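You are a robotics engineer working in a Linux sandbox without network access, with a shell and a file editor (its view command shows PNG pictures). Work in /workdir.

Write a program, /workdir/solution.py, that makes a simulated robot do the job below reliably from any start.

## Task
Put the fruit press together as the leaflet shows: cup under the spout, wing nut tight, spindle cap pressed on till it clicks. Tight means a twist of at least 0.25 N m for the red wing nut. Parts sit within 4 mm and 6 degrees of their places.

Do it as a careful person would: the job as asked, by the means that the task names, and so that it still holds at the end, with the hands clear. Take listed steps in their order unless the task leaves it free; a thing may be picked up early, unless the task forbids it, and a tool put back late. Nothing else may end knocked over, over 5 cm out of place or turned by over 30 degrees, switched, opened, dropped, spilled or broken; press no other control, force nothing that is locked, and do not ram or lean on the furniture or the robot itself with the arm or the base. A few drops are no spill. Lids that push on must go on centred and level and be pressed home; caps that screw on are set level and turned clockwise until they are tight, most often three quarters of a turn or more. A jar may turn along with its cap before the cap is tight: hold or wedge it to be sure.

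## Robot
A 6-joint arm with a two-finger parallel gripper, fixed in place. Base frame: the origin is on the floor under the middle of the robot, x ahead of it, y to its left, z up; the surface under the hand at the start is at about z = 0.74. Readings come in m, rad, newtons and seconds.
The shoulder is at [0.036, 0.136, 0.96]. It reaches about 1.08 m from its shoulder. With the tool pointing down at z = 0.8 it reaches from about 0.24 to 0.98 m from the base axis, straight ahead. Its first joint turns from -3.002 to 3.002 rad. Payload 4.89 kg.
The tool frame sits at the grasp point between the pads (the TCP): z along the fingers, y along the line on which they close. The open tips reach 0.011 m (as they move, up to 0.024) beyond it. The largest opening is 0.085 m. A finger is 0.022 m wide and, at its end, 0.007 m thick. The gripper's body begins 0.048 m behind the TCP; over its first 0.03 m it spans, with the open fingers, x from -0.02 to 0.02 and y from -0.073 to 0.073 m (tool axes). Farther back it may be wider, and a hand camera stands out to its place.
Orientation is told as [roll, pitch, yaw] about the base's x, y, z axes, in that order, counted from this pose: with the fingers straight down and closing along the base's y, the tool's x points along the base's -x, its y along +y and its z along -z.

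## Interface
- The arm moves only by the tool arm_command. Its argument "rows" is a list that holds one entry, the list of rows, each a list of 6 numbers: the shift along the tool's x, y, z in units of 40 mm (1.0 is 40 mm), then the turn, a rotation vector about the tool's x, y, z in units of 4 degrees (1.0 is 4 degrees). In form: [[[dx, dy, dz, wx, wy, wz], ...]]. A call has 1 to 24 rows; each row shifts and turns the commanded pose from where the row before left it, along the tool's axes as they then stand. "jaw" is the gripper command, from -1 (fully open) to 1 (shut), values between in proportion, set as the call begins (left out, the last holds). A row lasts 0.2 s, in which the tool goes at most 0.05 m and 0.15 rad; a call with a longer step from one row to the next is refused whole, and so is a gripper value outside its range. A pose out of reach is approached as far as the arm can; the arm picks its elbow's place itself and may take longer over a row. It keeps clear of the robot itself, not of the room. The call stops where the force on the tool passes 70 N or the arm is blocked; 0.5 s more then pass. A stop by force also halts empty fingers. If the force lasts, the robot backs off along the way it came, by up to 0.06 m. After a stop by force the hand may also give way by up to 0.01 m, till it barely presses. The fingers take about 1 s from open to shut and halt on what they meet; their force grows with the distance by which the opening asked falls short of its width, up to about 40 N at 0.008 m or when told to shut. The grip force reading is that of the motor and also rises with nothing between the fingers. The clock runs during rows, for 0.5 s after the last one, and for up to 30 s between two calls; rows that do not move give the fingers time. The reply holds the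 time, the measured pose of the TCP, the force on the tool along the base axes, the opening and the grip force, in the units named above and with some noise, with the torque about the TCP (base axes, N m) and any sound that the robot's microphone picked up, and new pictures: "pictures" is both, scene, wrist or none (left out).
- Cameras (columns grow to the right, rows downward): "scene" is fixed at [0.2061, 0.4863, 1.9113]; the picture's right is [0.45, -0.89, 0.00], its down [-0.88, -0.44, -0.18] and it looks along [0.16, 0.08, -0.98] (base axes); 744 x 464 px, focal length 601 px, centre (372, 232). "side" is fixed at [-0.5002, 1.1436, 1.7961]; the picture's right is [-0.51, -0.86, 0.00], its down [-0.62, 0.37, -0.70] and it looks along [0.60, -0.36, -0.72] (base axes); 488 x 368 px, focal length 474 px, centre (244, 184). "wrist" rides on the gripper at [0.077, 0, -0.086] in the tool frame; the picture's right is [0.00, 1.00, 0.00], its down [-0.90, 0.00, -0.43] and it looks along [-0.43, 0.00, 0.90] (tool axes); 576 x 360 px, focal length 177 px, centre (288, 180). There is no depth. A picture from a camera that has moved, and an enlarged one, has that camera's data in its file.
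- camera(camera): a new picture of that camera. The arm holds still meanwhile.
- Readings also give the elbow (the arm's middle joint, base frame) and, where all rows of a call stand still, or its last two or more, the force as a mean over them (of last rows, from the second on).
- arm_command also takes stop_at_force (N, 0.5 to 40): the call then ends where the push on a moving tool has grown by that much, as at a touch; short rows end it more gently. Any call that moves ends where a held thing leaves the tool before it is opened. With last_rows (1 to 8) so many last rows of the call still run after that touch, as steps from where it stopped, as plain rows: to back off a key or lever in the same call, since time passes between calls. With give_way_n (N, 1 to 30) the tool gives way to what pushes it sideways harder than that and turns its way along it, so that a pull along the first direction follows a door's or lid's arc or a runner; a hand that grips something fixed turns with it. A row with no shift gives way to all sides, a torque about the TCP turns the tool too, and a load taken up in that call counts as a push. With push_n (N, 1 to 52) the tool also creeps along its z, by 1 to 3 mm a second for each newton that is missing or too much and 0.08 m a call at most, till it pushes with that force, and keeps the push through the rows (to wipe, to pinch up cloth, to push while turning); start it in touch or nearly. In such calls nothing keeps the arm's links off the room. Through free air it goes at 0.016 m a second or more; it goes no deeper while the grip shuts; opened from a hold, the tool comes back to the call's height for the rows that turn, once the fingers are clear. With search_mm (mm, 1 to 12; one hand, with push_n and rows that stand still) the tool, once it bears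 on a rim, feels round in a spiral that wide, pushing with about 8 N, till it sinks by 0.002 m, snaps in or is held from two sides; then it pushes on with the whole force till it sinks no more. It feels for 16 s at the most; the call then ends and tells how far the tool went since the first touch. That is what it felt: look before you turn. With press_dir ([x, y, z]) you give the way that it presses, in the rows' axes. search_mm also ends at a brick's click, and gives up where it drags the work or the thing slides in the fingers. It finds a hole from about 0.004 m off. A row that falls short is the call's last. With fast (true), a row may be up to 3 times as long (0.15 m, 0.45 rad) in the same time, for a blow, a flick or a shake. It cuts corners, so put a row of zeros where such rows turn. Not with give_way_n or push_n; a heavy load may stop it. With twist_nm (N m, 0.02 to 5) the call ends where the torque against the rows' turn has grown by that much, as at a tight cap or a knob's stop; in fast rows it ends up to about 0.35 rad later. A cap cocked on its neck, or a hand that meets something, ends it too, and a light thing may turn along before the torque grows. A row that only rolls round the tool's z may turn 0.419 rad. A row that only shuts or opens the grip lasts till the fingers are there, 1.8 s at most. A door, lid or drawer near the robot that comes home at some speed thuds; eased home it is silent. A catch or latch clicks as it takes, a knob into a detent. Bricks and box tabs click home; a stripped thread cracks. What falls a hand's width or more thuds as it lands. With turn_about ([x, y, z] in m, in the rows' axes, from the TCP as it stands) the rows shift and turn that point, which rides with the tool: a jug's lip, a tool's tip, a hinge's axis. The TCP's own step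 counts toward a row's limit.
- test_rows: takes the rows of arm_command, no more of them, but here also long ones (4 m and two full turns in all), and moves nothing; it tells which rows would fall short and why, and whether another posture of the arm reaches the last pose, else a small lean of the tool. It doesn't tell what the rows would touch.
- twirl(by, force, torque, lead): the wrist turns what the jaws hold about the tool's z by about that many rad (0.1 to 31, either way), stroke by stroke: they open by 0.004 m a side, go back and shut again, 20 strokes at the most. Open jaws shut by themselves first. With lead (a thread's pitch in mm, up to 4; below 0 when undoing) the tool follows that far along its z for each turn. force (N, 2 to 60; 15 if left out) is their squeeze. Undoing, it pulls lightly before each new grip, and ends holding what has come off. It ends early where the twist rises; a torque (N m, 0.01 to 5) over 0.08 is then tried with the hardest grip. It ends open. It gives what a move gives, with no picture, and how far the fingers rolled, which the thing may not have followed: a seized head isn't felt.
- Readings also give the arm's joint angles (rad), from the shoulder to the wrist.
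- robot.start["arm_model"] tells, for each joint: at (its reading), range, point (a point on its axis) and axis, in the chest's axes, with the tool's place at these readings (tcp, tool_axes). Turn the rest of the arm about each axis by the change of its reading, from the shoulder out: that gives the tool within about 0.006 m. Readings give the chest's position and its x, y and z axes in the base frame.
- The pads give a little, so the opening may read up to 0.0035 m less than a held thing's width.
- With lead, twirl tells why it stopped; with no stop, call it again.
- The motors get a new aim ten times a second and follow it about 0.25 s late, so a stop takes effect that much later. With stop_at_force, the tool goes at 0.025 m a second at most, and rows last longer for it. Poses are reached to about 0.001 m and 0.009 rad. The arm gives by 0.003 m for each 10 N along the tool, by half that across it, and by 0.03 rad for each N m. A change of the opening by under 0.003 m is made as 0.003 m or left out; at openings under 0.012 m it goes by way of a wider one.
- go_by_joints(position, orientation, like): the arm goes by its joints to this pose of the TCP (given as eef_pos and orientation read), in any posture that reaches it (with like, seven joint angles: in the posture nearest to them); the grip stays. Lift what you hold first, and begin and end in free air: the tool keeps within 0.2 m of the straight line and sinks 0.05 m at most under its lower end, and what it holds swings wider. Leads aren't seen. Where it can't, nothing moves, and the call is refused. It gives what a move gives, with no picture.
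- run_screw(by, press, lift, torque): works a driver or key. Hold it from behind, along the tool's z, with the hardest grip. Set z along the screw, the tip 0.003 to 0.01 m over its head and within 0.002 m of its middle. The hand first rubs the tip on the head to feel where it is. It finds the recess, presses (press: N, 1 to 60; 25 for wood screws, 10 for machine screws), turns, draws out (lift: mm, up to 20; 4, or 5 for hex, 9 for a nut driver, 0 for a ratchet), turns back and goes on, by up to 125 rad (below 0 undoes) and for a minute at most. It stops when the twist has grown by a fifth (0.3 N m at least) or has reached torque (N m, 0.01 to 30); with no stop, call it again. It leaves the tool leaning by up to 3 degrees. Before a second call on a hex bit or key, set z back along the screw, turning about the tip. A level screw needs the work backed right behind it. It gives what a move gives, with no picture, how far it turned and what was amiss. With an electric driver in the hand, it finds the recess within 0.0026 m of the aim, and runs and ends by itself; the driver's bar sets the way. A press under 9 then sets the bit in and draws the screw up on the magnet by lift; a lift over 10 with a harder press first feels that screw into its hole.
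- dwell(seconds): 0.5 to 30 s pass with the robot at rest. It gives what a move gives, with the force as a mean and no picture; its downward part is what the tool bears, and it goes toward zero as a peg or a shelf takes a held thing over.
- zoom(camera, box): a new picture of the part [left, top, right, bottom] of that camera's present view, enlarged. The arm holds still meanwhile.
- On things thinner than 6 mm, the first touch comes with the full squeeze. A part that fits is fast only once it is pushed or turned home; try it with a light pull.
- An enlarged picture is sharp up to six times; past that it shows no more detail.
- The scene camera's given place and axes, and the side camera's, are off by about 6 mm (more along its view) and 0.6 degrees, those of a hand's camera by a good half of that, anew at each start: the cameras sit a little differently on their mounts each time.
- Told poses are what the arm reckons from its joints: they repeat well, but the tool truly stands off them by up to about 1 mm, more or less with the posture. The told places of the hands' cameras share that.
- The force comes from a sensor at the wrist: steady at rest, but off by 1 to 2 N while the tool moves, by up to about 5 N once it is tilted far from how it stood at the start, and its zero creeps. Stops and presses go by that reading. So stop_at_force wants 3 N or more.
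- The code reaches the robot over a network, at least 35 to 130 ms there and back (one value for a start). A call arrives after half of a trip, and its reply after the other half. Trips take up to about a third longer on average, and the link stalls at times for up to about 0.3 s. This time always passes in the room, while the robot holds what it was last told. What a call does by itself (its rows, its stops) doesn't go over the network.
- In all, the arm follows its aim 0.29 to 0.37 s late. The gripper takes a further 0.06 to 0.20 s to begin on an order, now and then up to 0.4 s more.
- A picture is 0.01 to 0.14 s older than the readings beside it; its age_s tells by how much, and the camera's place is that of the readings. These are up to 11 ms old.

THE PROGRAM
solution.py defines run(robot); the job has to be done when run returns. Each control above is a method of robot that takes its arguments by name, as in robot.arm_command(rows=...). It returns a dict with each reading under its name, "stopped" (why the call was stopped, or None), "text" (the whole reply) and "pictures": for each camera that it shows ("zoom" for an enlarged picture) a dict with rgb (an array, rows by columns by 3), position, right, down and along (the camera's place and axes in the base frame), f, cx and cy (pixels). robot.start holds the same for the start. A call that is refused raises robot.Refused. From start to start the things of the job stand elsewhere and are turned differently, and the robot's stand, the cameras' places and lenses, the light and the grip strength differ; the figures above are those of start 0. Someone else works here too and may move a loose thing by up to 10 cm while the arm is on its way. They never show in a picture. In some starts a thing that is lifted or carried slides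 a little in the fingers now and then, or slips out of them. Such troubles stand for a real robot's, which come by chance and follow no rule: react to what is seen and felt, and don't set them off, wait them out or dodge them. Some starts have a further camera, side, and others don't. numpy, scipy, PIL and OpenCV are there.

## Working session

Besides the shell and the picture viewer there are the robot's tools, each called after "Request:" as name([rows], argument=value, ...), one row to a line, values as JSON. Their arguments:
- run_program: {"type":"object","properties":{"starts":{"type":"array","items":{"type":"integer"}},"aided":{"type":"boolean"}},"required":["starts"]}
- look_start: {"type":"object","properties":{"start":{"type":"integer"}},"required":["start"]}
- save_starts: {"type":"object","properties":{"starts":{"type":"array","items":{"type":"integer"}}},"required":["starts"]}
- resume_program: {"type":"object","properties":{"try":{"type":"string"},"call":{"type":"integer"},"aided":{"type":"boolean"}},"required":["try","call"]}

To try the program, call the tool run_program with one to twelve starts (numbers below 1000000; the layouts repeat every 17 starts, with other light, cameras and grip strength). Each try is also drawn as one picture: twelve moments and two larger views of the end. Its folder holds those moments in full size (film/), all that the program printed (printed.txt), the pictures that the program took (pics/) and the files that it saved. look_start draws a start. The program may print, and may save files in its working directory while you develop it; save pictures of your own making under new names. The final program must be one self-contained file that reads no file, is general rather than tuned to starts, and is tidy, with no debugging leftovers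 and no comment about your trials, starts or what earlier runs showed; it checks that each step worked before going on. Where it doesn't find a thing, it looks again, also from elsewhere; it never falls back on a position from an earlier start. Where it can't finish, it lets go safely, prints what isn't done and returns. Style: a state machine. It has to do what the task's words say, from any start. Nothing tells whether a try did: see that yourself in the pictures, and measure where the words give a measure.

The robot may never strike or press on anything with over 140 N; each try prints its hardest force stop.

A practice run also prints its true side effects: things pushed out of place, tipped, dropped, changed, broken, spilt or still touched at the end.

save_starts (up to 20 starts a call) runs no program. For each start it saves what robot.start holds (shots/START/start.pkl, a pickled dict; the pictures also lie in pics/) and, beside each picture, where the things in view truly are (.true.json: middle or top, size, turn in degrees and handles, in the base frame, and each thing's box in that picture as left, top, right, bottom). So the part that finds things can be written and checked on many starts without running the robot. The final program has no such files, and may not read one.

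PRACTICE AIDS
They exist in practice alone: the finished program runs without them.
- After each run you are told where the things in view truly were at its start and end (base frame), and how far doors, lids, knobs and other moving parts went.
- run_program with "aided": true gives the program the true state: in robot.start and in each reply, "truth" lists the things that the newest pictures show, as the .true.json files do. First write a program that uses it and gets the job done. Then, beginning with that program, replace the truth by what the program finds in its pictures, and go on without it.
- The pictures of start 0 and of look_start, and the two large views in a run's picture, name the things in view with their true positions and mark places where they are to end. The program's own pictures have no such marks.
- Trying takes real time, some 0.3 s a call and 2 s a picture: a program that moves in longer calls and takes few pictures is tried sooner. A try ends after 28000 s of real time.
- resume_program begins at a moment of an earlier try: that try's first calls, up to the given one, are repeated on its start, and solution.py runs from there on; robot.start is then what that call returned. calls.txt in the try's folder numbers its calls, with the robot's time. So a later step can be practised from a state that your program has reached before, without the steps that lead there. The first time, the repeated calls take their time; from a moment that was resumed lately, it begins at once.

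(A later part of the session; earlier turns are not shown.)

```bash
cd /workdir; ls; ls src dev; wc -l src/*.py; md5sum solution.py /tmp/final_041.py; ls runs | tail -20
```

```text
__pycache__
dev
mont.py
pics
runs
shots
solution.py
src
start0
dev:
_e.py
_resume.py
_t.py
_t2.py
b1.py
b2.py
build.sh
c1.py
c2.py
c3.py
c4.py
cg.py
cg2.py
cg3.py
col.py
d1.py
d2.py
d3.py
d4.py
dA.pkl
dB.pkl
dB2.pkl
drop.py
e1.py
e2.py
e3.py
ed.py
ends.py
explib.py
f1.py
f2.py
fitlib.py
g1.py
h1.py
h2.py
h3.py
h4.py
h5.py
h6.py
h7.py
hooks.py
k1.py
k2.py
k3.py
lf.py
lf2.py
lg.sh
lib.py
meas.py
mk25.py
mm.py
models.py
ms.py
ov.py
p1.py
p2.py
p3.py
pn.py
resume.py
sc.py
sim.py
sm.py
st.py
survey0.py
t2.py
tri.py
truth.py
x_blk.py
x_brk.py
x_gw.py
x_mid.py
x_nut.py
x_short.py
x_stand.py

src:
00_head.py
10_geometry.py
20_models.py
30_robot_model.py
40_vision.py
50_planning.py
60_arm.py
65_world.py
70_job.py
    13 src/00_head.py
   232 src/10_geometry.py
   142 src/20_models.py
    65 src/30_robot_model.py
   426 src/40_vision.py
   113 src/50_planning.py
   143 src/60_arm.py
   133 src/65_world.py
   700 src/70_job.py
  1967 total
7c469660dd0f7d3fb3da8f7c43c1af21  solution.py
ec5b088ff821378e8d6adba39319f06a  /tmp/final_041.py
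034_start129
034_start130
034_start131
034_start137
034_start139
035_start128
036_start128
037_start128
038_start128
039_start128
040_start128
041_start143
041_start144
041_start145
041_start146
041_start147
041_start148
041_start149
041_start150
042_start112
```

```bash
cd /workdir; ls src; cat src/*job*.py 2>/dev/null | head -700
```

```text
00_head.py
10_geometry.py
20_models.py
30_robot_model.py
40_vision.py
50_planning.py
60_arm.py
65_world.py
70_job.py
# ---------------------------------------------------------------- the job

GENTLY, FIRMLY = dict(stop_at_force=5), dict(stop_at_force=8)
YIELDING = dict(FIRMLY, give_way_n=1.5)


class Step(NamedTuple):
    """A step of the leaflet or, without a name, a move that prepares one."""
    name: str
    kind: Kind
    base: Kind                  # the part that this one is set on; None for the table
    place: np.ndarray           # its place on that one
    hover: float                # how high above that place it waits to be lined up
    short: float = 15           # how far short of it it may come to rest
    nudge: tuple = (0.9, 0)     # by how much it is shifted and turned where it catches
    aim: np.ndarray = 0 * X     # how far beside its place it is aimed
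    slant: np.ndarray = 0 * X   # the slant of its way down
    feel: dict = GENTLY         # how the hand feels its way down
    pinch: Pinch = None         # a pinch that alone fits its place, but is too slight for a long way
    halt: np.ndarray = None     # where, from its place, it is then set down first to be taken by that pinch


STEPS = [Step('cup', CUP, STAND, flat(124, 0, 16), 93, 4, (1.5, 0), aim=1.2 * X),
         Step('pan', PAN, STAND, flat(0, 0, 80), 142, 10, (0.9, 0.018), feel=YIELDING),
         Step('cage', CAGE, PAN, flat(0, 0, 4), 34, 5, (1.2, 0)),
         *[Step(f'stave {i + 1}', STAVE, CAGE, flat(0, 0, 0, i * np.pi / 5) @ flat(STAVE_CIRCLE, 0, 0, np.pi / 2),
                76, 7, (2, 0)) for i in range(10)],
         *[Step(f'board {i + 1}', BOARD, PAN, flat(0, 0, 4, i * np.pi), 96, -1.5, (0.9, 0.02), (0.9, 0, 4), -0.035 * X,
                pinch=BOARD_TOOTH, halt=flat(24, 0, 88)) for i in range(2)],
         *[Step(f'block {i + 1}', BLOCK, PAN, flat(0, y, 40), 100, 3.5, (1.2, 0.025)) for i, y in enumerate((20, -20))],
         Step('plate', PLATE, STAND, flat(0, 0, 158), 63, 6),
         Step('wing nut', NUT, STAND, flat(0, 0, 182.5), 39, 13.5, feel=YIELDING),
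         Step('cap', CAP, STAND, flat(0, 0, 202.5), 20, 4.5, feel=FIRMLY)]

ROUND_SPINDLE = PAN, BOARD, BLOCK, PLATE, NUT, CAP
FREE_WAYS = {CUP: X + Y, BLOCK: X}      # the axes along which its seat leaves a part free to slide
INVENTORY = {STAND: 1, RACK: 1, LEAFLET: 1, PAN: 1, CAGE: 1, CUP: 1, PLATE: 1, NUT: 1, BOARD: 2, BLOCK: 2, CAP: 1,
             STAVE: 10}
OVER_ALL = TABLE + SPINDLE_TOP + 18
OVER_LOOSE = TABLE + 105
EASY_REACH = 815.0
LEG = 38.0
LOSS_LAG = 70.0
IN_HOOP = 52.0
SQUARING = 2.0
STROKE_END = 2.7
TIGHT = 0.45


class GiveUp(Exception):
    """The job can't be finished."""


def reach_of(point):
    return np.linalg.norm((point - SHOULDER)[:2])


def threaded(part):
    """Whether the part is the nut, and on the spindle."""
    return part.kind is NUT and part.carrier is not None


def play_of(part):
    return THREADED if threaded(part) else SEATED if part.carrier else ON_TABLE


def nudges(step):
    """Small shifts and turns of a part that catches, the smallest first."""
    shift, turn = step.nudge
    ways = [(shift, 0, 0), (0, shift, 0), (0, -shift, 0), (-shift, 0, 0)] + ([(0, 0, turn), (0, 0, -turn)] if turn else [])
    return [flat(size * x, size * y, 0, size * yaw) for size in (1, 2) for x, y, yaw in ways]


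def next_leg(step, part):
    """The step or, if it has a halt that the part hasn't come to yet, the move to there."""
    return step if step.halt is None or part.carrier else Step('', step.kind, step.base, step.place @ step.halt, 20, 6)


class Job:
    """A state machine: each state is a method that returns the next state, or None at the end."""

    def __init__(self, robot):
        self.robot, self.arm, self.world = robot, Arm(robot), World()
        self.cameras = Cameras(robot, self.arm)
        self.mishaps = Interrupted, robot.Refused, ValueError, IndexError, cv2.error
        self.fitted, self.tries, self.calibrated = {}, Counter(), False
        self.step = self.part = self.hold = self.goal = self.load = self.lost_at = None
        scene = camera_pose(robot.start['pictures']['scene'])
        aim = scene[:3, 3] + scene[:3, 2] * (TABLE - scene[2, 3]) / scene[2, 2]
        self.bearing = np.arctan2(aim[1], aim[0])

    def run(self):
        state = self.survey
        while state:
            try:
                state = state()
            except self.mishaps:
                state = self.recover
            except GiveUp as reason:
                print(f'Giving up: {reason}.')
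                state = self.abandon

    def count(self, what, most):
        self.tries[what] += 1
        if self.tries[what] > most:
            raise GiveUp(f'{what} too often')

    def seat(self, step=None):
        step = step or self.step
        return self.world.first(step.base).place @ step.place if step.base else step.place

    def goals(self, step):
        """The places, all alike, at which a step aims its part."""
        turns = step.kind.turns or 12
        return [self.seat(step) @ pose(step.aim, 2 * np.pi * i / turns * Z) for i in range(turns)]

    def home(self):
        """The place at which the part is to end."""
        return self.seat() @ pose(turn=yaw_of(self.goal) * Z)

    def at_home(self):
        """Whether the part is seen at its place."""
        offset = inverse(self.home()) @ self.part.place
        if threaded(self.part):
            return np.linalg.norm(offset[:3, 3]) < 4 and tilt_of(offset) < 0.07
        if np.linalg.norm(offset[:3, 3] * FREE_WAYS.get(self.part.kind, 0)) > 2.1 + 0.3 * self.tries['slid the part']:
            return False
        return np.linalg.norm(offset[:3, 3]) < 5.5 and np.linalg.norm(turn_of(offset)) < 0.09

    def target(self, above, aside=np.eye(4)):
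        """The tool pose that puts the held part so high above its goal."""
        place = self.seat() @ self.goal @ aside @ pose(above * self.step.slant)
        return shifted(place @ inverse(self.load.place), above * Z)

    def height(self):
        """How high the held part is above its goal."""
        return self.arm.measured[2, 3] - self.target(0)[2, 3]

    def over(self, place, height=0.0):
        """The pose from which the hand looks at the part at that place: clear above it, and at least so high."""
        tool = place @ self.hold.tool
        lowest = hand_at(tool, self.hold.pinch.width).corners[:, 2].min()
        lift = max(self.part.at(place).corners[:, 2].max() + 25, height) - lowest
        return drawn_in(tool @ pose(lift / tool[2, 2] * Z))

    def look(self, things, margin, camera='wrist'):
        view = self.cameras.look(camera, about(things, margin))
        view.screens += [self.load.at(self.arm.tool @ self.load.place)] if self.load else []
        return view

    def lower(self, floor, aside):
        """Lowers the part till it bears on something, in legs, between which a picture sets the hand's drift right."""
        while True:
            level = self.height() - LEG
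            last = level < floor + 24
            if not self.arm.move(self.target(floor if last else level, aside), speed=9, **self.step.feel) or last:
                return self.height()
            self.cameras.look('wrist')

    def work_down(self, floor, enough):
        """Lowers the part and, where it catches before it is low enough, nudges it one way after the other.

        Tells the heights at which it has stopped since it last got on."""
        arm, aside, untried = self.arm, np.eye(4), nudges(self.step)
        self.count('lowered the part', 16)
        heights = [self.lower(floor, aside)]
        for _ in range(24):
            if heights[-1] <= enough or not untried:
                break
            trial = aside @ untried.pop(0)
            arm.follow([shifted(arm.tool, 5 * Z), self.target(heights[-1] + 5, trial)], speed=15)
            heights.append(self.lower(floor, trial))
            if heights[-1] < min(heights[:-1]) - 4:
                aside, untried, heights = trial, nudges(self.step), heights[-1:]
        return heights

    def slide(self, place):
        """Takes some of the held part's weight and slides it over what bears it to that place."""
        ease, force = (6, 35) if self.part.kind is STAND else (0.7, 12)
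        eased = shifted(self.arm.tool, ease * Z)
        way = (place - self.arm.tool @ self.load.place)[:3, 3] * (X + Y)
        self.arm.follow([eased, shifted(eased, way)], speed=25, stop_at_force=force)

    def let_go(self, place):
        """Opens the fingers as far as there is room, notes the part at that place and rises clear of it."""
        arm, world, part, pinch = self.arm, self.world, self.part, self.hold.pinch
        openings = np.linspace(pinch.opening, pinch.width + LET_GO, 4)
        arm.open_to(next((opening for opening in openings if room(arm.tool, opening, world.things) > 3), openings[-1]))
        part.place, part.carrier, self.load = place, self.step.base and world.first(self.step.base), None
        world.things.append(part)
        if part.astray:
            arm.move(drawn_in(arm.tool @ pose(-45 * Z)), speed=40)
        arm.rise(max(self.over(place)[2, 3] - arm.tool[2, 3], 0), speed=50)

    def park(self, side):
        """Takes the arm out of the fixed cameras' way."""
        spot = SHOULDER + 500 * heading(self.bearing + 0.9 * side)
        self.arm.travel(vantage(spot, TABLE + 330, 0, self.world.things), self.world.things, self.load)

    def sights(self):
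        """One set of views of the table after the other, each view with its area, and the kinds to seek in them."""
        cameras, things = self.cameras, self.world.things
        centres = [760 * heading(self.bearing + side) + TABLE * Z for side in (-0.42, 0, 0.42)]
        parts = [kind for kind in INVENTORY if kind is not LEAFLET]
        for side, camera in itertools.product((-1, 1), ('scene', 'side')):
            if camera in cameras.whole:
                self.park(side)
                whole = cameras.look(camera)
                yield [(whole, (centres[1], 650))], [STAND, RACK]
                yield [(whole, (1070 * heading(self.bearing), 330))], [LEAFLET]
                yield [(cameras.look(camera, [centre + 370 * heading(a) for a in range(6)]), (centre, 340))
                       for centre in centres], parts
        for roll, centre in itertools.product((0, 2.5), centres):
            self.arm.travel(vantage(centre, TABLE + 400, roll, things), things)
            yield [(cameras.look('wrist'), (centre, 340))], parts

    def seek(self, thing):
        """Looks from other places for a thing that wasn't where it was thought to be. Tells if it is found."""
        world = self.world
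        for roll in -1.5, 1.5:
            self.arm.travel(vantage(thing.middle, TABLE + 400, roll, world.things), world.things, self.load)
            if world.find(thing, self.look([thing], 200), 1.5 * MOVED):
                return True
        self.park(-1)
        return world.find(thing, self.look([thing], 200, 'scene'), 1.5 * MOVED)

    def plan(self, step, part, others):
        """The hold and the goal with which the part gets from where it is to the step's place, if there are any."""
        pinches = [step.pinch] if step.pinch else part.pinches
        if threaded(part):
            turn = flat(0, 0, 0, yaw_of(inverse(self.seat(step)) @ part.place))
            return best_hold(part, pinches, [self.seat(step) @ turn], 25, others, [0])
        return best_hold(part, pinches, self.goals(step), step.hover, others)

    def adopt(self, step, part):
        """Takes up a step with that part, if some hold suits both ends of the part's way."""
        plan = self.plan(step, part, self.world.without(part))
        if plan:
            self.step, self.part, (self.hold, goal) = step, part, plan
            self.goal = inverse(self.seat()) @ goal
        return bool(plan)

    def asides(self, part, rest, avoid=()):
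        """Moves that set a part aside so that it rests thus, the nearest first. A stave stands only in the rack."""
        world = self.world
        if part.kind is STAVE and tilt_of(rest) < 0.1:
            return (Step('', STAVE, RACK, slot, 32, 7, (2, 0)) for slot in world.free_slots())
        spots = [SHOULDER + r * heading(self.bearing + a) for r in range(520, 840, 40) for a in np.arange(-0.9, 0.9, 0.06)]
        spots.sort(key=lambda spot: np.linalg.norm((spot - part.middle)[:2]))
        eighths = [0, 1, -1, 2, -2, 3, -3, 4] if part.kind.turns or part.tipped else [0]
        yaws = yaw_of(part.place) + np.pi / 4 * np.array(eighths)
        return (Step('', part.kind, None, place, 20)
                for margin in (35, 12) for place in world.clearings(part, rest, spots, yaws, margin, avoid))

    def adopt_detour(self, part, step=None, avoid=()):
        """Takes up setting a part upright at a handy place, one from which it can be fitted if a step is named."""
        others = self.world.without(part)
        avoid = [*avoid, Thing(BUILT_UP, self.world.first(STAND).place)]
        moves = self.asides(part, part.kind.rightings[part.lie], avoid)
        for move in itertools.islice(moves, 120 if takeable(part, others) else 0):
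            there = part.at(self.seat(move))
            if tilt_of(there.place) > 0.1:
                there = part.at(flat(*there.middle[:2], 0, yaw_of(there.place)) @ part.kind.rests[0])
            if (self.plan(move, part, others) and takeable(there, others + avoid, [0])
                    and (not step or self.plan(next_leg(step, there), there, others))):
                return self.adopt(move, part)
        return False

    def adopt_turning(self, part):
        """Takes up laying a part that has tipped over where, and the way round in which, the hand can right it."""
        others, rest, righting = self.world.without(part), part.kind.rests[part.lie], part.kind.rightings[part.lie]
        for move in itertools.islice(self.asides(part, rest), 400 if part.tipped and takeable(part, others) else 0):
            there = part.at(move.place)
            if (takeable(there, others, LEANS[-1:]) and self.plan(move, part, others)
                    and any(self.plan(then, there, others) for then in itertools.islice(self.asides(there, righting), 16))):
                return self.adopt(move, part)
        return False

    def adopt_stand_shift(self, way=None):
        """Takes up dragging the stand that way, else within easy reach, or first setting aside what lies in its path."""
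        world, stand = self.world, self.world.first(STAND)
        way = SHOULDER - stand.place[:3, 3] if way is None else way
        distance = max(44, reach_of(stand.place[:3, 3]) - EASY_REACH + 12)
        moves = [distance * heading(np.arctan2(way[1], way[0]) + a) for a in (0, 0.3, -0.3, 0.6, -0.6)]
        spots = [stand.middle + move for move in moves]
        for place in world.clearings(stand, STAND.rests[0], spots, [yaw_of(stand.place)], 10):
            if self.adopt(Step('', STAND, None, place, 25), stand):
< truncated lines 297-420 >
...stance > 25 or angle > 0.15 or cramped else self.aim

    def aim(self):
        """Feels its way down to close above the part, and measures its place."""
        arm, part, expected = self.arm, self.part, self.part.place
        part.snags.append(expected @ self.hold.tool)
        arm.move(self.over(expected, OVER_LOOSE))
        if not arm.move(self.over(expected), stop_at_force=6):
            arm.move(self.over(expected, OVER_ALL), speed=80)
            return self.retrieve
        if not self.world.locate(part, self.look([part], 25), 4, play=play_of(part)):
            return self.retrieve if part.carrier or len(part.snags) > 1 else self.approach
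        return self.grasp if gap(expected, part.place)[1] < 0.15 else self.choose

    def grasp(self):
        arm, part, pinch = self.arm, self.part, self.hold.pinch
        self.count('gripped the part', 40)
        tool, over = part.place @ self.hold.tool, self.over(part.place)
        way = [between(tool, over, left / gap(over, tool)[0]) for left in (22, 6, 4.5, 3, 1.5, 0)]
        arm.move(way[0], speed=80)
        arm.follow(way[1:], stop_at_force=4)
        if gap(arm.tool, tool)[0] > 3.5 or not arm.pinch(pinch.width, part.kind.squeeze):
            arm.open_to(pinch.opening)
            arm.move(over, speed=80)
            return self.approach if part.carrier or part.kind is STAND else self.inspect
        part.snags.clear()
        self.world.take(part)
        self.load = part.at(inverse(arm.tool) @ part.place)
        if threaded(part):
            return self.screw
        over_seat = part.carrier and np.linalg.norm((arm.tool - self.target(0))[:2, 3]) < 40
        if part.kind is STAND or over_seat and part.kind in FREE_WAYS and self.height() < 3:
            return self.drag
        if over_seat:
            arm.rise(max(self.step.hover - self.height(), 10), speed=40)
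            return self.align
        arm.rise(25, speed=40)
        return self.carry

    def drag(self):
        """Slides a part home: the stand, which is too heavy to carry, or a part that is on its seat."""
        self.count('slid the part', 6)
        self.slide(self.home())
        return self.release

    def carry(self):
        """Takes the part to above its goal, and makes sure of what stands there before it goes lower."""
        arm, world, step, expected = self.arm, self.world, self.step, self.seat()
        self.count('carried the part', 12)
        base = step.base and world.first(step.base).bottom
        above = self.target(max(step.hover, OVER_ALL - expected[2, 3] - 10))
        if base and step.kind in ROUND_SPINDLE:
            above = sighting_pose(above, carry(base.place, SPINDLE_TOP * Z))
            above = lifted_clear(above, arm.opening, world.things, self.load)
        arm.travel(above, world.things, self.load)
        if not base:
            clearing = self.part.at(expected)
            world.watch(self.look([clearing], 130), clearing)
        elif not (step.kind in ROUND_SPINDLE and world.centre(self.look([base], 0))):
            if not (world.confirm(base, self.look([base], 110)) or self.seek(base)):
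                raise GiveUp(f'the {base.kind.name} is nowhere to be seen')
            if gap(expected, self.seat())[0] > 1:
                return self.carry
        if gap(arm.tool, self.target(step.hover))[0] > 4:
            arm.travel(self.target(step.hover), world.things, self.load)
        return self.align

    def align(self):
        """Sees the part in the hand and its seat in one picture, and lines the two up, averaging over later pictures."""
        arm, world, step = self.arm, self.world, self.step
        for trust in 1, 1, 0.5, 0.4, 0.3:
            view = self.look([self.load.at(arm.tool @ self.load.place), self.part.at(self.seat())], 40)
            view.screens.pop()
            mark, held = in_hand(view, self.part.at(arm.tool @ inverse(self.hold.tool)), arm.tool, arm.opening)
            if mark > LIKELY:
                self.load.place = between(self.load.place, inverse(arm.tool) @ held.place, trust)
            view.screens.append(held)
            if step.base and step.kind not in ROUND_SPINDLE:
                world.locate(world.first(step.base), view, 0, play=SEATED)
            distance, angle = gap(arm.tool, self.target(step.hover))
            arm.move(self.target(step.hover), speed=50, spin=0.3)
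            if not step.base or distance < 4 and angle < 0.05:
                break
        return self.shove if step.kind is BOARD and step.name else self.insert

    def shove(self):
        """The cage may stand off centre. So a board stops within the upper hoop and shoves it till there is room."""
        if self.work_down(IN_HOOP, IN_HOOP + 4)[-1] > IN_HOOP + 4:
            return self.withdraw
        self.cameras.look('wrist')
        for angle in 1.26, -1.26, 0:
            self.arm.move(self.target(IN_HOOP, pose(1.5 * heading(angle) - IN_HOOP * self.step.slant)), speed=5, **GENTLY)
        self.arm.move(self.target(IN_HOOP), speed=9)
        return self.insert

    def insert(self):
        """Lowers the part to its seat. If it stops at one height try after try, it has slid in the fingers and is there."""
        step = self.step
        self.arm.sounds = ''
        heights = self.work_down(-12, step.short)
        bottomed = np.ptp(heights) < 2 and heights[-1] < step.short + 6 and self.tries['withdrew the part'] > 1
        if heights[-1] > step.short and not bottomed:
            return self.withdraw
        if step.base is CAGE:
            return self.square
        return {'cup': self.drag, 'wing nut': self.regrip}.get(step.name, self.release)

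    def square(self):
        """A stave nudges the loose cage as it goes in. So it draws its slot toward where that belongs on the pan."""
        cage = self.world.first(CAGE)
        seats = self.goals(next(step for step in STEPS if step.kind is CAGE))
        meant = min(seats, key=lambda seat: gap(seat, cage.place)[1]) @ self.step.place
        self.slide(between(self.seat(), meant, min(1, SQUARING / (gap(self.seat(), meant)[0] + 1e-6))))
        return self.release

    def withdraw(self):
        """Takes a part that won't go in back up the way it came."""
        self.count('withdrew the part', 8)
        self.arm.follow([shifted(self.arm.tool, 5 * Z), self.target(self.height() + 5)], speed=15)
        self.arm.move(self.target(self.step.hover + 20), speed=40)
        return self.carry

    def screw(self):
        """Turns the nut clockwise as far as the wrist goes, following it down. If it jams on its way, undoes it."""
        arm, roll = self.arm, posture(self.arm.tool).roll
        self.count('turned the nut', 30)
        free = arm.twist(STROKE_END - roll, 0.8, push_n=5, twist_nm=0.15)
        if not free and self.height() > 3:
            arm.twist(max(-2, -STROKE_END - posture(arm.tool).roll), 0.8)
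        elif not free and posture(arm.tool).roll < STROKE_END - 1:
            return self.tighten
        return self.regrip

    def regrip(self):
        """Lets go of the nut on the spindle and turns the wrist back above its wings."""
        self.let_go(self.arm.tool @ self.load.place)
        if not self.adopt(self.step, self.part):
            return self.choose
        self.arm.travel(self.over(self.part.place), self.world.things)
        return self.aim

    def tighten(self):
        """Turns on slowly till the twist is firm. The pads may slip round the hub till they bear on the wings."""
        arm = self.arm
        for _ in range(2):
            arm.twist(0.58, 0.125, twist_nm=max(TIGHT - arm.torque[2], 0.05))
            if arm.strained:
                self.let_go(arm.tool @ self.load.place)
                return self.check
        return self.regrip

    def press(self):
        """With the shut fingertips, presses on the cap harder and harder till it clicks."""
        arm, cap = self.arm, self.part
        self.count('pressed the cap', 3)
        height = np.ptp(cap.corners[:, 2]) + fingertip(0)
        top = frame(cap.place[:3, 3] + height * Z, unit(arm.tool[:3, 1] * (1, 1, 0)), -Z)
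        arm.move(shifted(top, 25 * Z), speed=80)
        if not self.world.locate(cap, self.look([cap], 25), 3, play=SEATED):
            return self.retrieve
        arm.open_to(0)
        arm.move(shifted(top, -5 * Z), speed=12, stop_at_force=3.5)
        arm.push_till_click((15, 25, 35, 45, 52))
        arm.rise(20, speed=40)
        arm.open_to(self.hold.pinch.opening)
        return self.check if arm.clicked else self.press

    def release(self):
        """Lets go of the part at its place. The nut isn't done before it is tight, nor the cap before it has clicked."""
        self.let_go(self.home())
        if self.step.name == 'wing nut':
            return self.retrieve
        return self.press if self.step.name == 'cap' and not self.arm.clicked else self.check

    def check(self):
        """Sees if the part sits at its place."""
        world, step, part = self.world, self.step, self.part
        if not step.name:
            stands = tilt_of(part.place) < 0.1 and world.locate(part, self.look([part], 60), 8, 40)
            return self.choose if stands else self.retrieve
        height = 0 if part.kind is STAVE else 14
        mark, seen = let_down(self.look([part], 25), part, world.without(part), play_of(part), height)
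        part.place = seen.place
        if mark > 0.8 * LIKELY and self.at_home():
            return self.tick_off
        return self.grasp if part.kind in FREE_WAYS and mark > LIKELY else self.retrieve

    def tick_off(self):
        """Notes the step as done. Where a part's seat leaves it little play, that tells its place better than a picture."""
        if self.part.kind not in (CAGE, NUT):
            self.part.place = self.home()
        self.fitted[self.step.name] = self.part
        self.tries.clear()
        return self.choose

    def retrieve(self):
        """Looks for a part that has gone astray where it last sat and, if it was over its seat, at and above that."""
        arm, world, part, step, home = self.arm, self.world, self.part, self.step, self.home()
        fell = part.at(part.place if self.lost_at is None else self.lost_at)
        over_seat = bool(step.name) and np.linalg.norm((fell.place - home)[:2, 3]) < 40
        others = world.without(part)
        world.things[:] = others + [part]
        self.count('lost the part', 12)
        for roll in (0, 2, -2) if over_seat or part.carrier else ():
            arm.travel(vantage(fell.middle, max(OVER_ALL, fell.middle[2] + 140), roll, world.things), world.things)
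            view = self.look([part, fell], 130)
            last = let_down(view, part, others, play_of(part), 3)
            caught = let_down(view, part.at(home), others, play_of(part), step.hover) if over_seat else last
            mark, seen = likeliest([last, caught])
            if mark > 1.3 * LIKELY:
                part.place, self.lost_at = seen.place, None
                if seen is not last.thing:
                    part.carrier = world.first(step.base)
                if not (over_seat and part.carrier) or part.kind is NUT or np.linalg.norm((part.place - home)[:2, 3]) > 15:
                    return self.choose
                if self.at_home() and part.kind not in FREE_WAYS:
                    return self.press if part.kind is CAP and not arm.clicked else self.tick_off
                pinch = carry(inverse(home) @ part.place, self.hold.pinch.tip) - self.hold.pinch.tip
                part.place = shifted(home, pinch[2] * Z)
                arm.open_to(self.hold.pinch.opening)
                arm.travel(self.over(part.place), others)
                return self.check if part.kind in FREE_WAYS and pinch[2] < 3 else self.grasp
        return self.inspect

    def inspect(self):
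        """Looks from several sides, first from afar, at a part that fell or couldn't be taken, to learn how it lies."""
        world, part = self.world, self.part
        self.count('looked for the part', 12)
        spot = part.middle
        if self.lost_at is not None:
            way = (part.at(self.lost_at).middle - spot) * (X + Y)
            spot = spot + way * max(0.5, 1 - LOSS_LAG / np.linalg.norm(way + Z))
        others, self.lost_at = world.without(part), None
        for radius, height, rolls in (200, 280, (0, 2.2, -2.2)), (part.shape.radius + 30, 150, (-2.2, -0.4, 1.5)):
            spot, views = np.r_[spot[:2], TABLE], []
            for roll in rolls:
                self.arm.travel(vantage(spot, TABLE + height, roll, others), others)
                views.append(self.cameras.look('wrist', [spot + radius * heading(a) for a in range(6)]))
            mark, seen = fallen(views, part, others, (spot, radius))
            if mark < LIKELY:
                break
            spot = seen.middle
        if mark < 1.3 * LIKELY:
            world.refute(part)
            return self.survey
        part.place, part.carrier, world.things = seen.place, None, others + [part]
        for view in views:
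            world.watch(view, part)
        return self.choose

    def recover(self):
        """After a knock or the loss of a part, gets clear and takes stock."""
        arm = self.arm
        self.count('was interrupted', 8)
        if self.load and self.part.kind is STAND:
            return self.release
        if self.load and not arm.holding:
            if np.linalg.norm((arm.tool - self.target(0))[:2, 3]) < 8:
                return self.release
            self.lost_at, self.load = arm.tool @ self.load.place, None
        if self.load and threaded(self.part):
            return self.regrip
        arm.rise(max(TABLE + 300 - arm.tool[2, 3], 0), speed=80)
        if self.lost_at is not None:
            return self.retrieve
        return self.carry if self.load else self.choose if self.calibrated else self.survey

    def abandon(self):
        """Sets down what is in the hand where it came from, unless it stands firm already, and lets go."""
        arm = self.arm
        if self.load and arm.holding:
            with contextlib.suppress(*self.mishaps):
                if not (threaded(self.part) or self.part.kind is STAND):
                    origin = self.part.place @ inverse(self.load.place)
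                    arm.rise(max(TABLE + 300 - arm.tool[2, 3], 0), speed=60)
                    arm.travel(shifted(origin, 30 * Z), self.world.things, self.load)
                    arm.move(shifted(origin, -10 * Z), speed=9, stop_at_force=5)
                self.let_go(arm.tool @ self.load.place)
        return self.finish

    def finish(self):
        """Takes the hand clear of the press and tells what isn't done."""
        with contextlib.suppress(*self.mishaps):
            self.park(-1)
        undone = [step.name for step in STEPS if step.name not in self.fitted]
        print(f'Not fitted: {", ".join(undone)}.' if undone else 'The press is put together.')


def run(robot):
    Job(robot).run()
```

```bash
cd /workdir; sed -n 292,425p src/70_job.py
```

```text
                return True
        return False

    def adopt_forethought(self):
        """Takes up moving a part that the hand could no longer take with the press built up beside it."""
        world, stand = self.world, self.world.first(STAND)
        lasting = [thing for thing in world.things if not thing.kind.pinches] + [stand, Thing(BUILT_UP, stand.place)]
        late = [part for kind in ROUND_SPINDLE[1:] + (CAGE,) for part in world.all_of(kind)]
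        return any(self.adopt_detour(part) or self.adopt_clearance(part) for part in late if not takeable(part, lasting))

    def adopt_clearance(self, part):
        """Takes up moving a loose thing that keeps the hand from a part."""
        def adopt_move(thing):
            if thing.kind is STAND:
                return self.adopt_stand_shift(thing.middle - part.middle)
            return self.adopt_detour(thing, avoid=[part.at(part.place)])

        world = self.world
        loose = [thing for thing in world.without(part)
                 if thing.kind.pinches and not (thing.carrier or world.riders(thing))]
        near = sorted((thing for thing in loose if thing.apart(part, 90) < 90), key=lambda thing: thing.apart(part, 90))
        return not takeable(part, world.without(part)) and any(
            takeable(part, world.without(part, thing)) and adopt_move(thing) for thing in near)

    # The states.

    def survey(self):
        """Finds the things that aren't known."""
        def missing():
            return [kind for kind, count in INVENTORY.items() if len(world.all_of(kind)) < count]

        world, known = self.world, list(self.world.things)
        self.count('searched the table', 3)
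        for sights, kinds in self.sights():
            for kind in kinds:
                if kind in missing() and (kind is not STAVE or world.all_of(RACK)):
                    world.spot(kind, kind.rests if self.calibrated else kind.rests[:1], sights, INVENTORY[kind])
            if not missing():
                break
        if not world.all_of(STAND):
            raise GiveUp('the stand is nowhere to be seen')
        if not self.calibrated:
            return self.calibrate
        self.part = next((thing for thing in world.without(*known) if thing.kind.rests[1:] and not thing.carrier), None)
        return self.inspect if self.part else self.choose

    def calibrate(self):
        """Looks at the stand from four sides to learn how the wrist camera truly sits on the hand."""
        world, cameras, stand = self.world, self.cameras, self.world.first(STAND)
        surveyed, views = stand.place, []
        self.arm.open_to(FULL_OPENING)
        for roll, height in itertools.cycle(((-2.3, 360), (-0.8, 270), (0.8, 360), (2.3, 270))):
            self.count('looked at the stand', 14)
            self.arm.travel(vantage(stand.middle, TABLE + height, roll, world.things), world.things)
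            before, view = stand.place, self.look([stand], 50)
            world.locate(stand, view, 15, MOVED)
            views = views + [view] if gap(before, stand.place)[0] < 20 else [view]
            if len(views) == 4:
                break
        fit([stand], views, world.things, ON_TABLE, (8, 6, 4))
        for _ in range(3):
            move = fit([stand], views, world.things, ON_TABLE, (6, 5, 4, 3, 2, 1.5, 1, 0.8), CAMERA_PLAY)
            cameras.corrections['wrist'] = cameras.corrections['wrist'] @ move
        if min(likeness(view, stand, world.things) for view in views) < LIKELY:
            cameras.corrections['wrist'] = np.eye(4)
            return self.calibrate
        offset = (stand.place - surveyed)[:3, 3]
        if np.linalg.norm(offset) < 25:
            cameras.corrections['scene'] = pose(offset @ camera_pose(cameras.whole['scene'])[:3, :3])
            for thing in world.without(stand):
                thing.place = shifted(thing.place, offset)
        self.calibrated = True
        return self.choose

    def choose(self):
        """Takes up the leaflet's next step, or first what it takes to make that step possible."""
        world, stand = self.world, self.world.first(STAND)
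        pending = [step for step in STEPS if step.name not in self.fitted]
        if not pending:
            return self.finish
        if any(self.adopt_detour(thing) or self.adopt_turning(thing) for thing in world.things if thing.astray):
            return self.approach
        if not self.fitted and self.tries['went for the part'] < 8:
            far = reach_of(stand.place[:3, 3]) > EASY_REACH
            if far and self.adopt_stand_shift() or self.adopt_forethought():
                return self.approach

        step = max((step for step in pending if step.kind is pending[0].kind), key=lambda s: reach_of(self.seat(s)[:3, 3]))
        free = [thing for thing in world.all_of(step.kind) if thing not in self.fitted.values()]
        free.sort(key=lambda thing: (thing is not self.part, reach_of(thing.middle)))
        if not free:
            return self.survey
        if (any(self.adopt(next_leg(step, part), part) for part in free)
                or any(self.adopt_detour(part, step) for part in free)
                or any(self.adopt_clearance(part) for part in free)
                or not self.fitted and self.adopt_stand_shift()):
            return self.approach
        if free[0].carrier or self.tries['looked for the part'] > 2:
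            raise GiveUp(f'the {step.kind.name} lies where the hand can\'t take it')
        self.part = free[0]
        return self.inspect

    def approach(self):
        """From above all things, makes sure of the part and of what stands round it."""
        world, part = self.world, self.part
        self.count('went for the part', 14)
        self.arm.open_to(self.hold.pinch.opening)
        self.arm.travel(self.over(part.place, OVER_ALL), world.things)
        expected, base = part.place, part.bottom
        if base.kind is STAND and part.carrier:
            return self.aim
        view = self.look([base], 130)
        if not world.confirm(base, view):
            if not self.seek(base):
                world.refute(base)
            return self.choose if world.all_of(STAND) else self.survey
        world.watch(view, base)
        distance, angle = gap(expected, part.place)
        cramped = awkwardness(part.place @ self.hold.tool, self.hold.pinch.opening, 25, world.without(part)) == np.inf
        return self.choose if distance > 25 or angle > 0.15 or cramped else self.aim

    def aim(self):
        """Feels its way down to close above the part, and measures its place."""
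        arm, part, expected = self.arm, self.part, self.part.place
        part.snags.append(expected @ self.hold.tool)
        arm.move(self.over(expected, OVER_LOOSE))
        if not arm.move(self.over(expected), stop_at_force=6):
            arm.move(self.over(expected, OVER_ALL), speed=80)
            return self.retrieve
        if not self.world.locate(part, self.look([part], 25), 4, play=play_of(part)):
            return self.retrieve if part.carrier or len(part.snags) > 1 else self.approach
        return self.grasp if gap(expected, part.place)[1] < 0.15 else self.choose

    def grasp(self):
```

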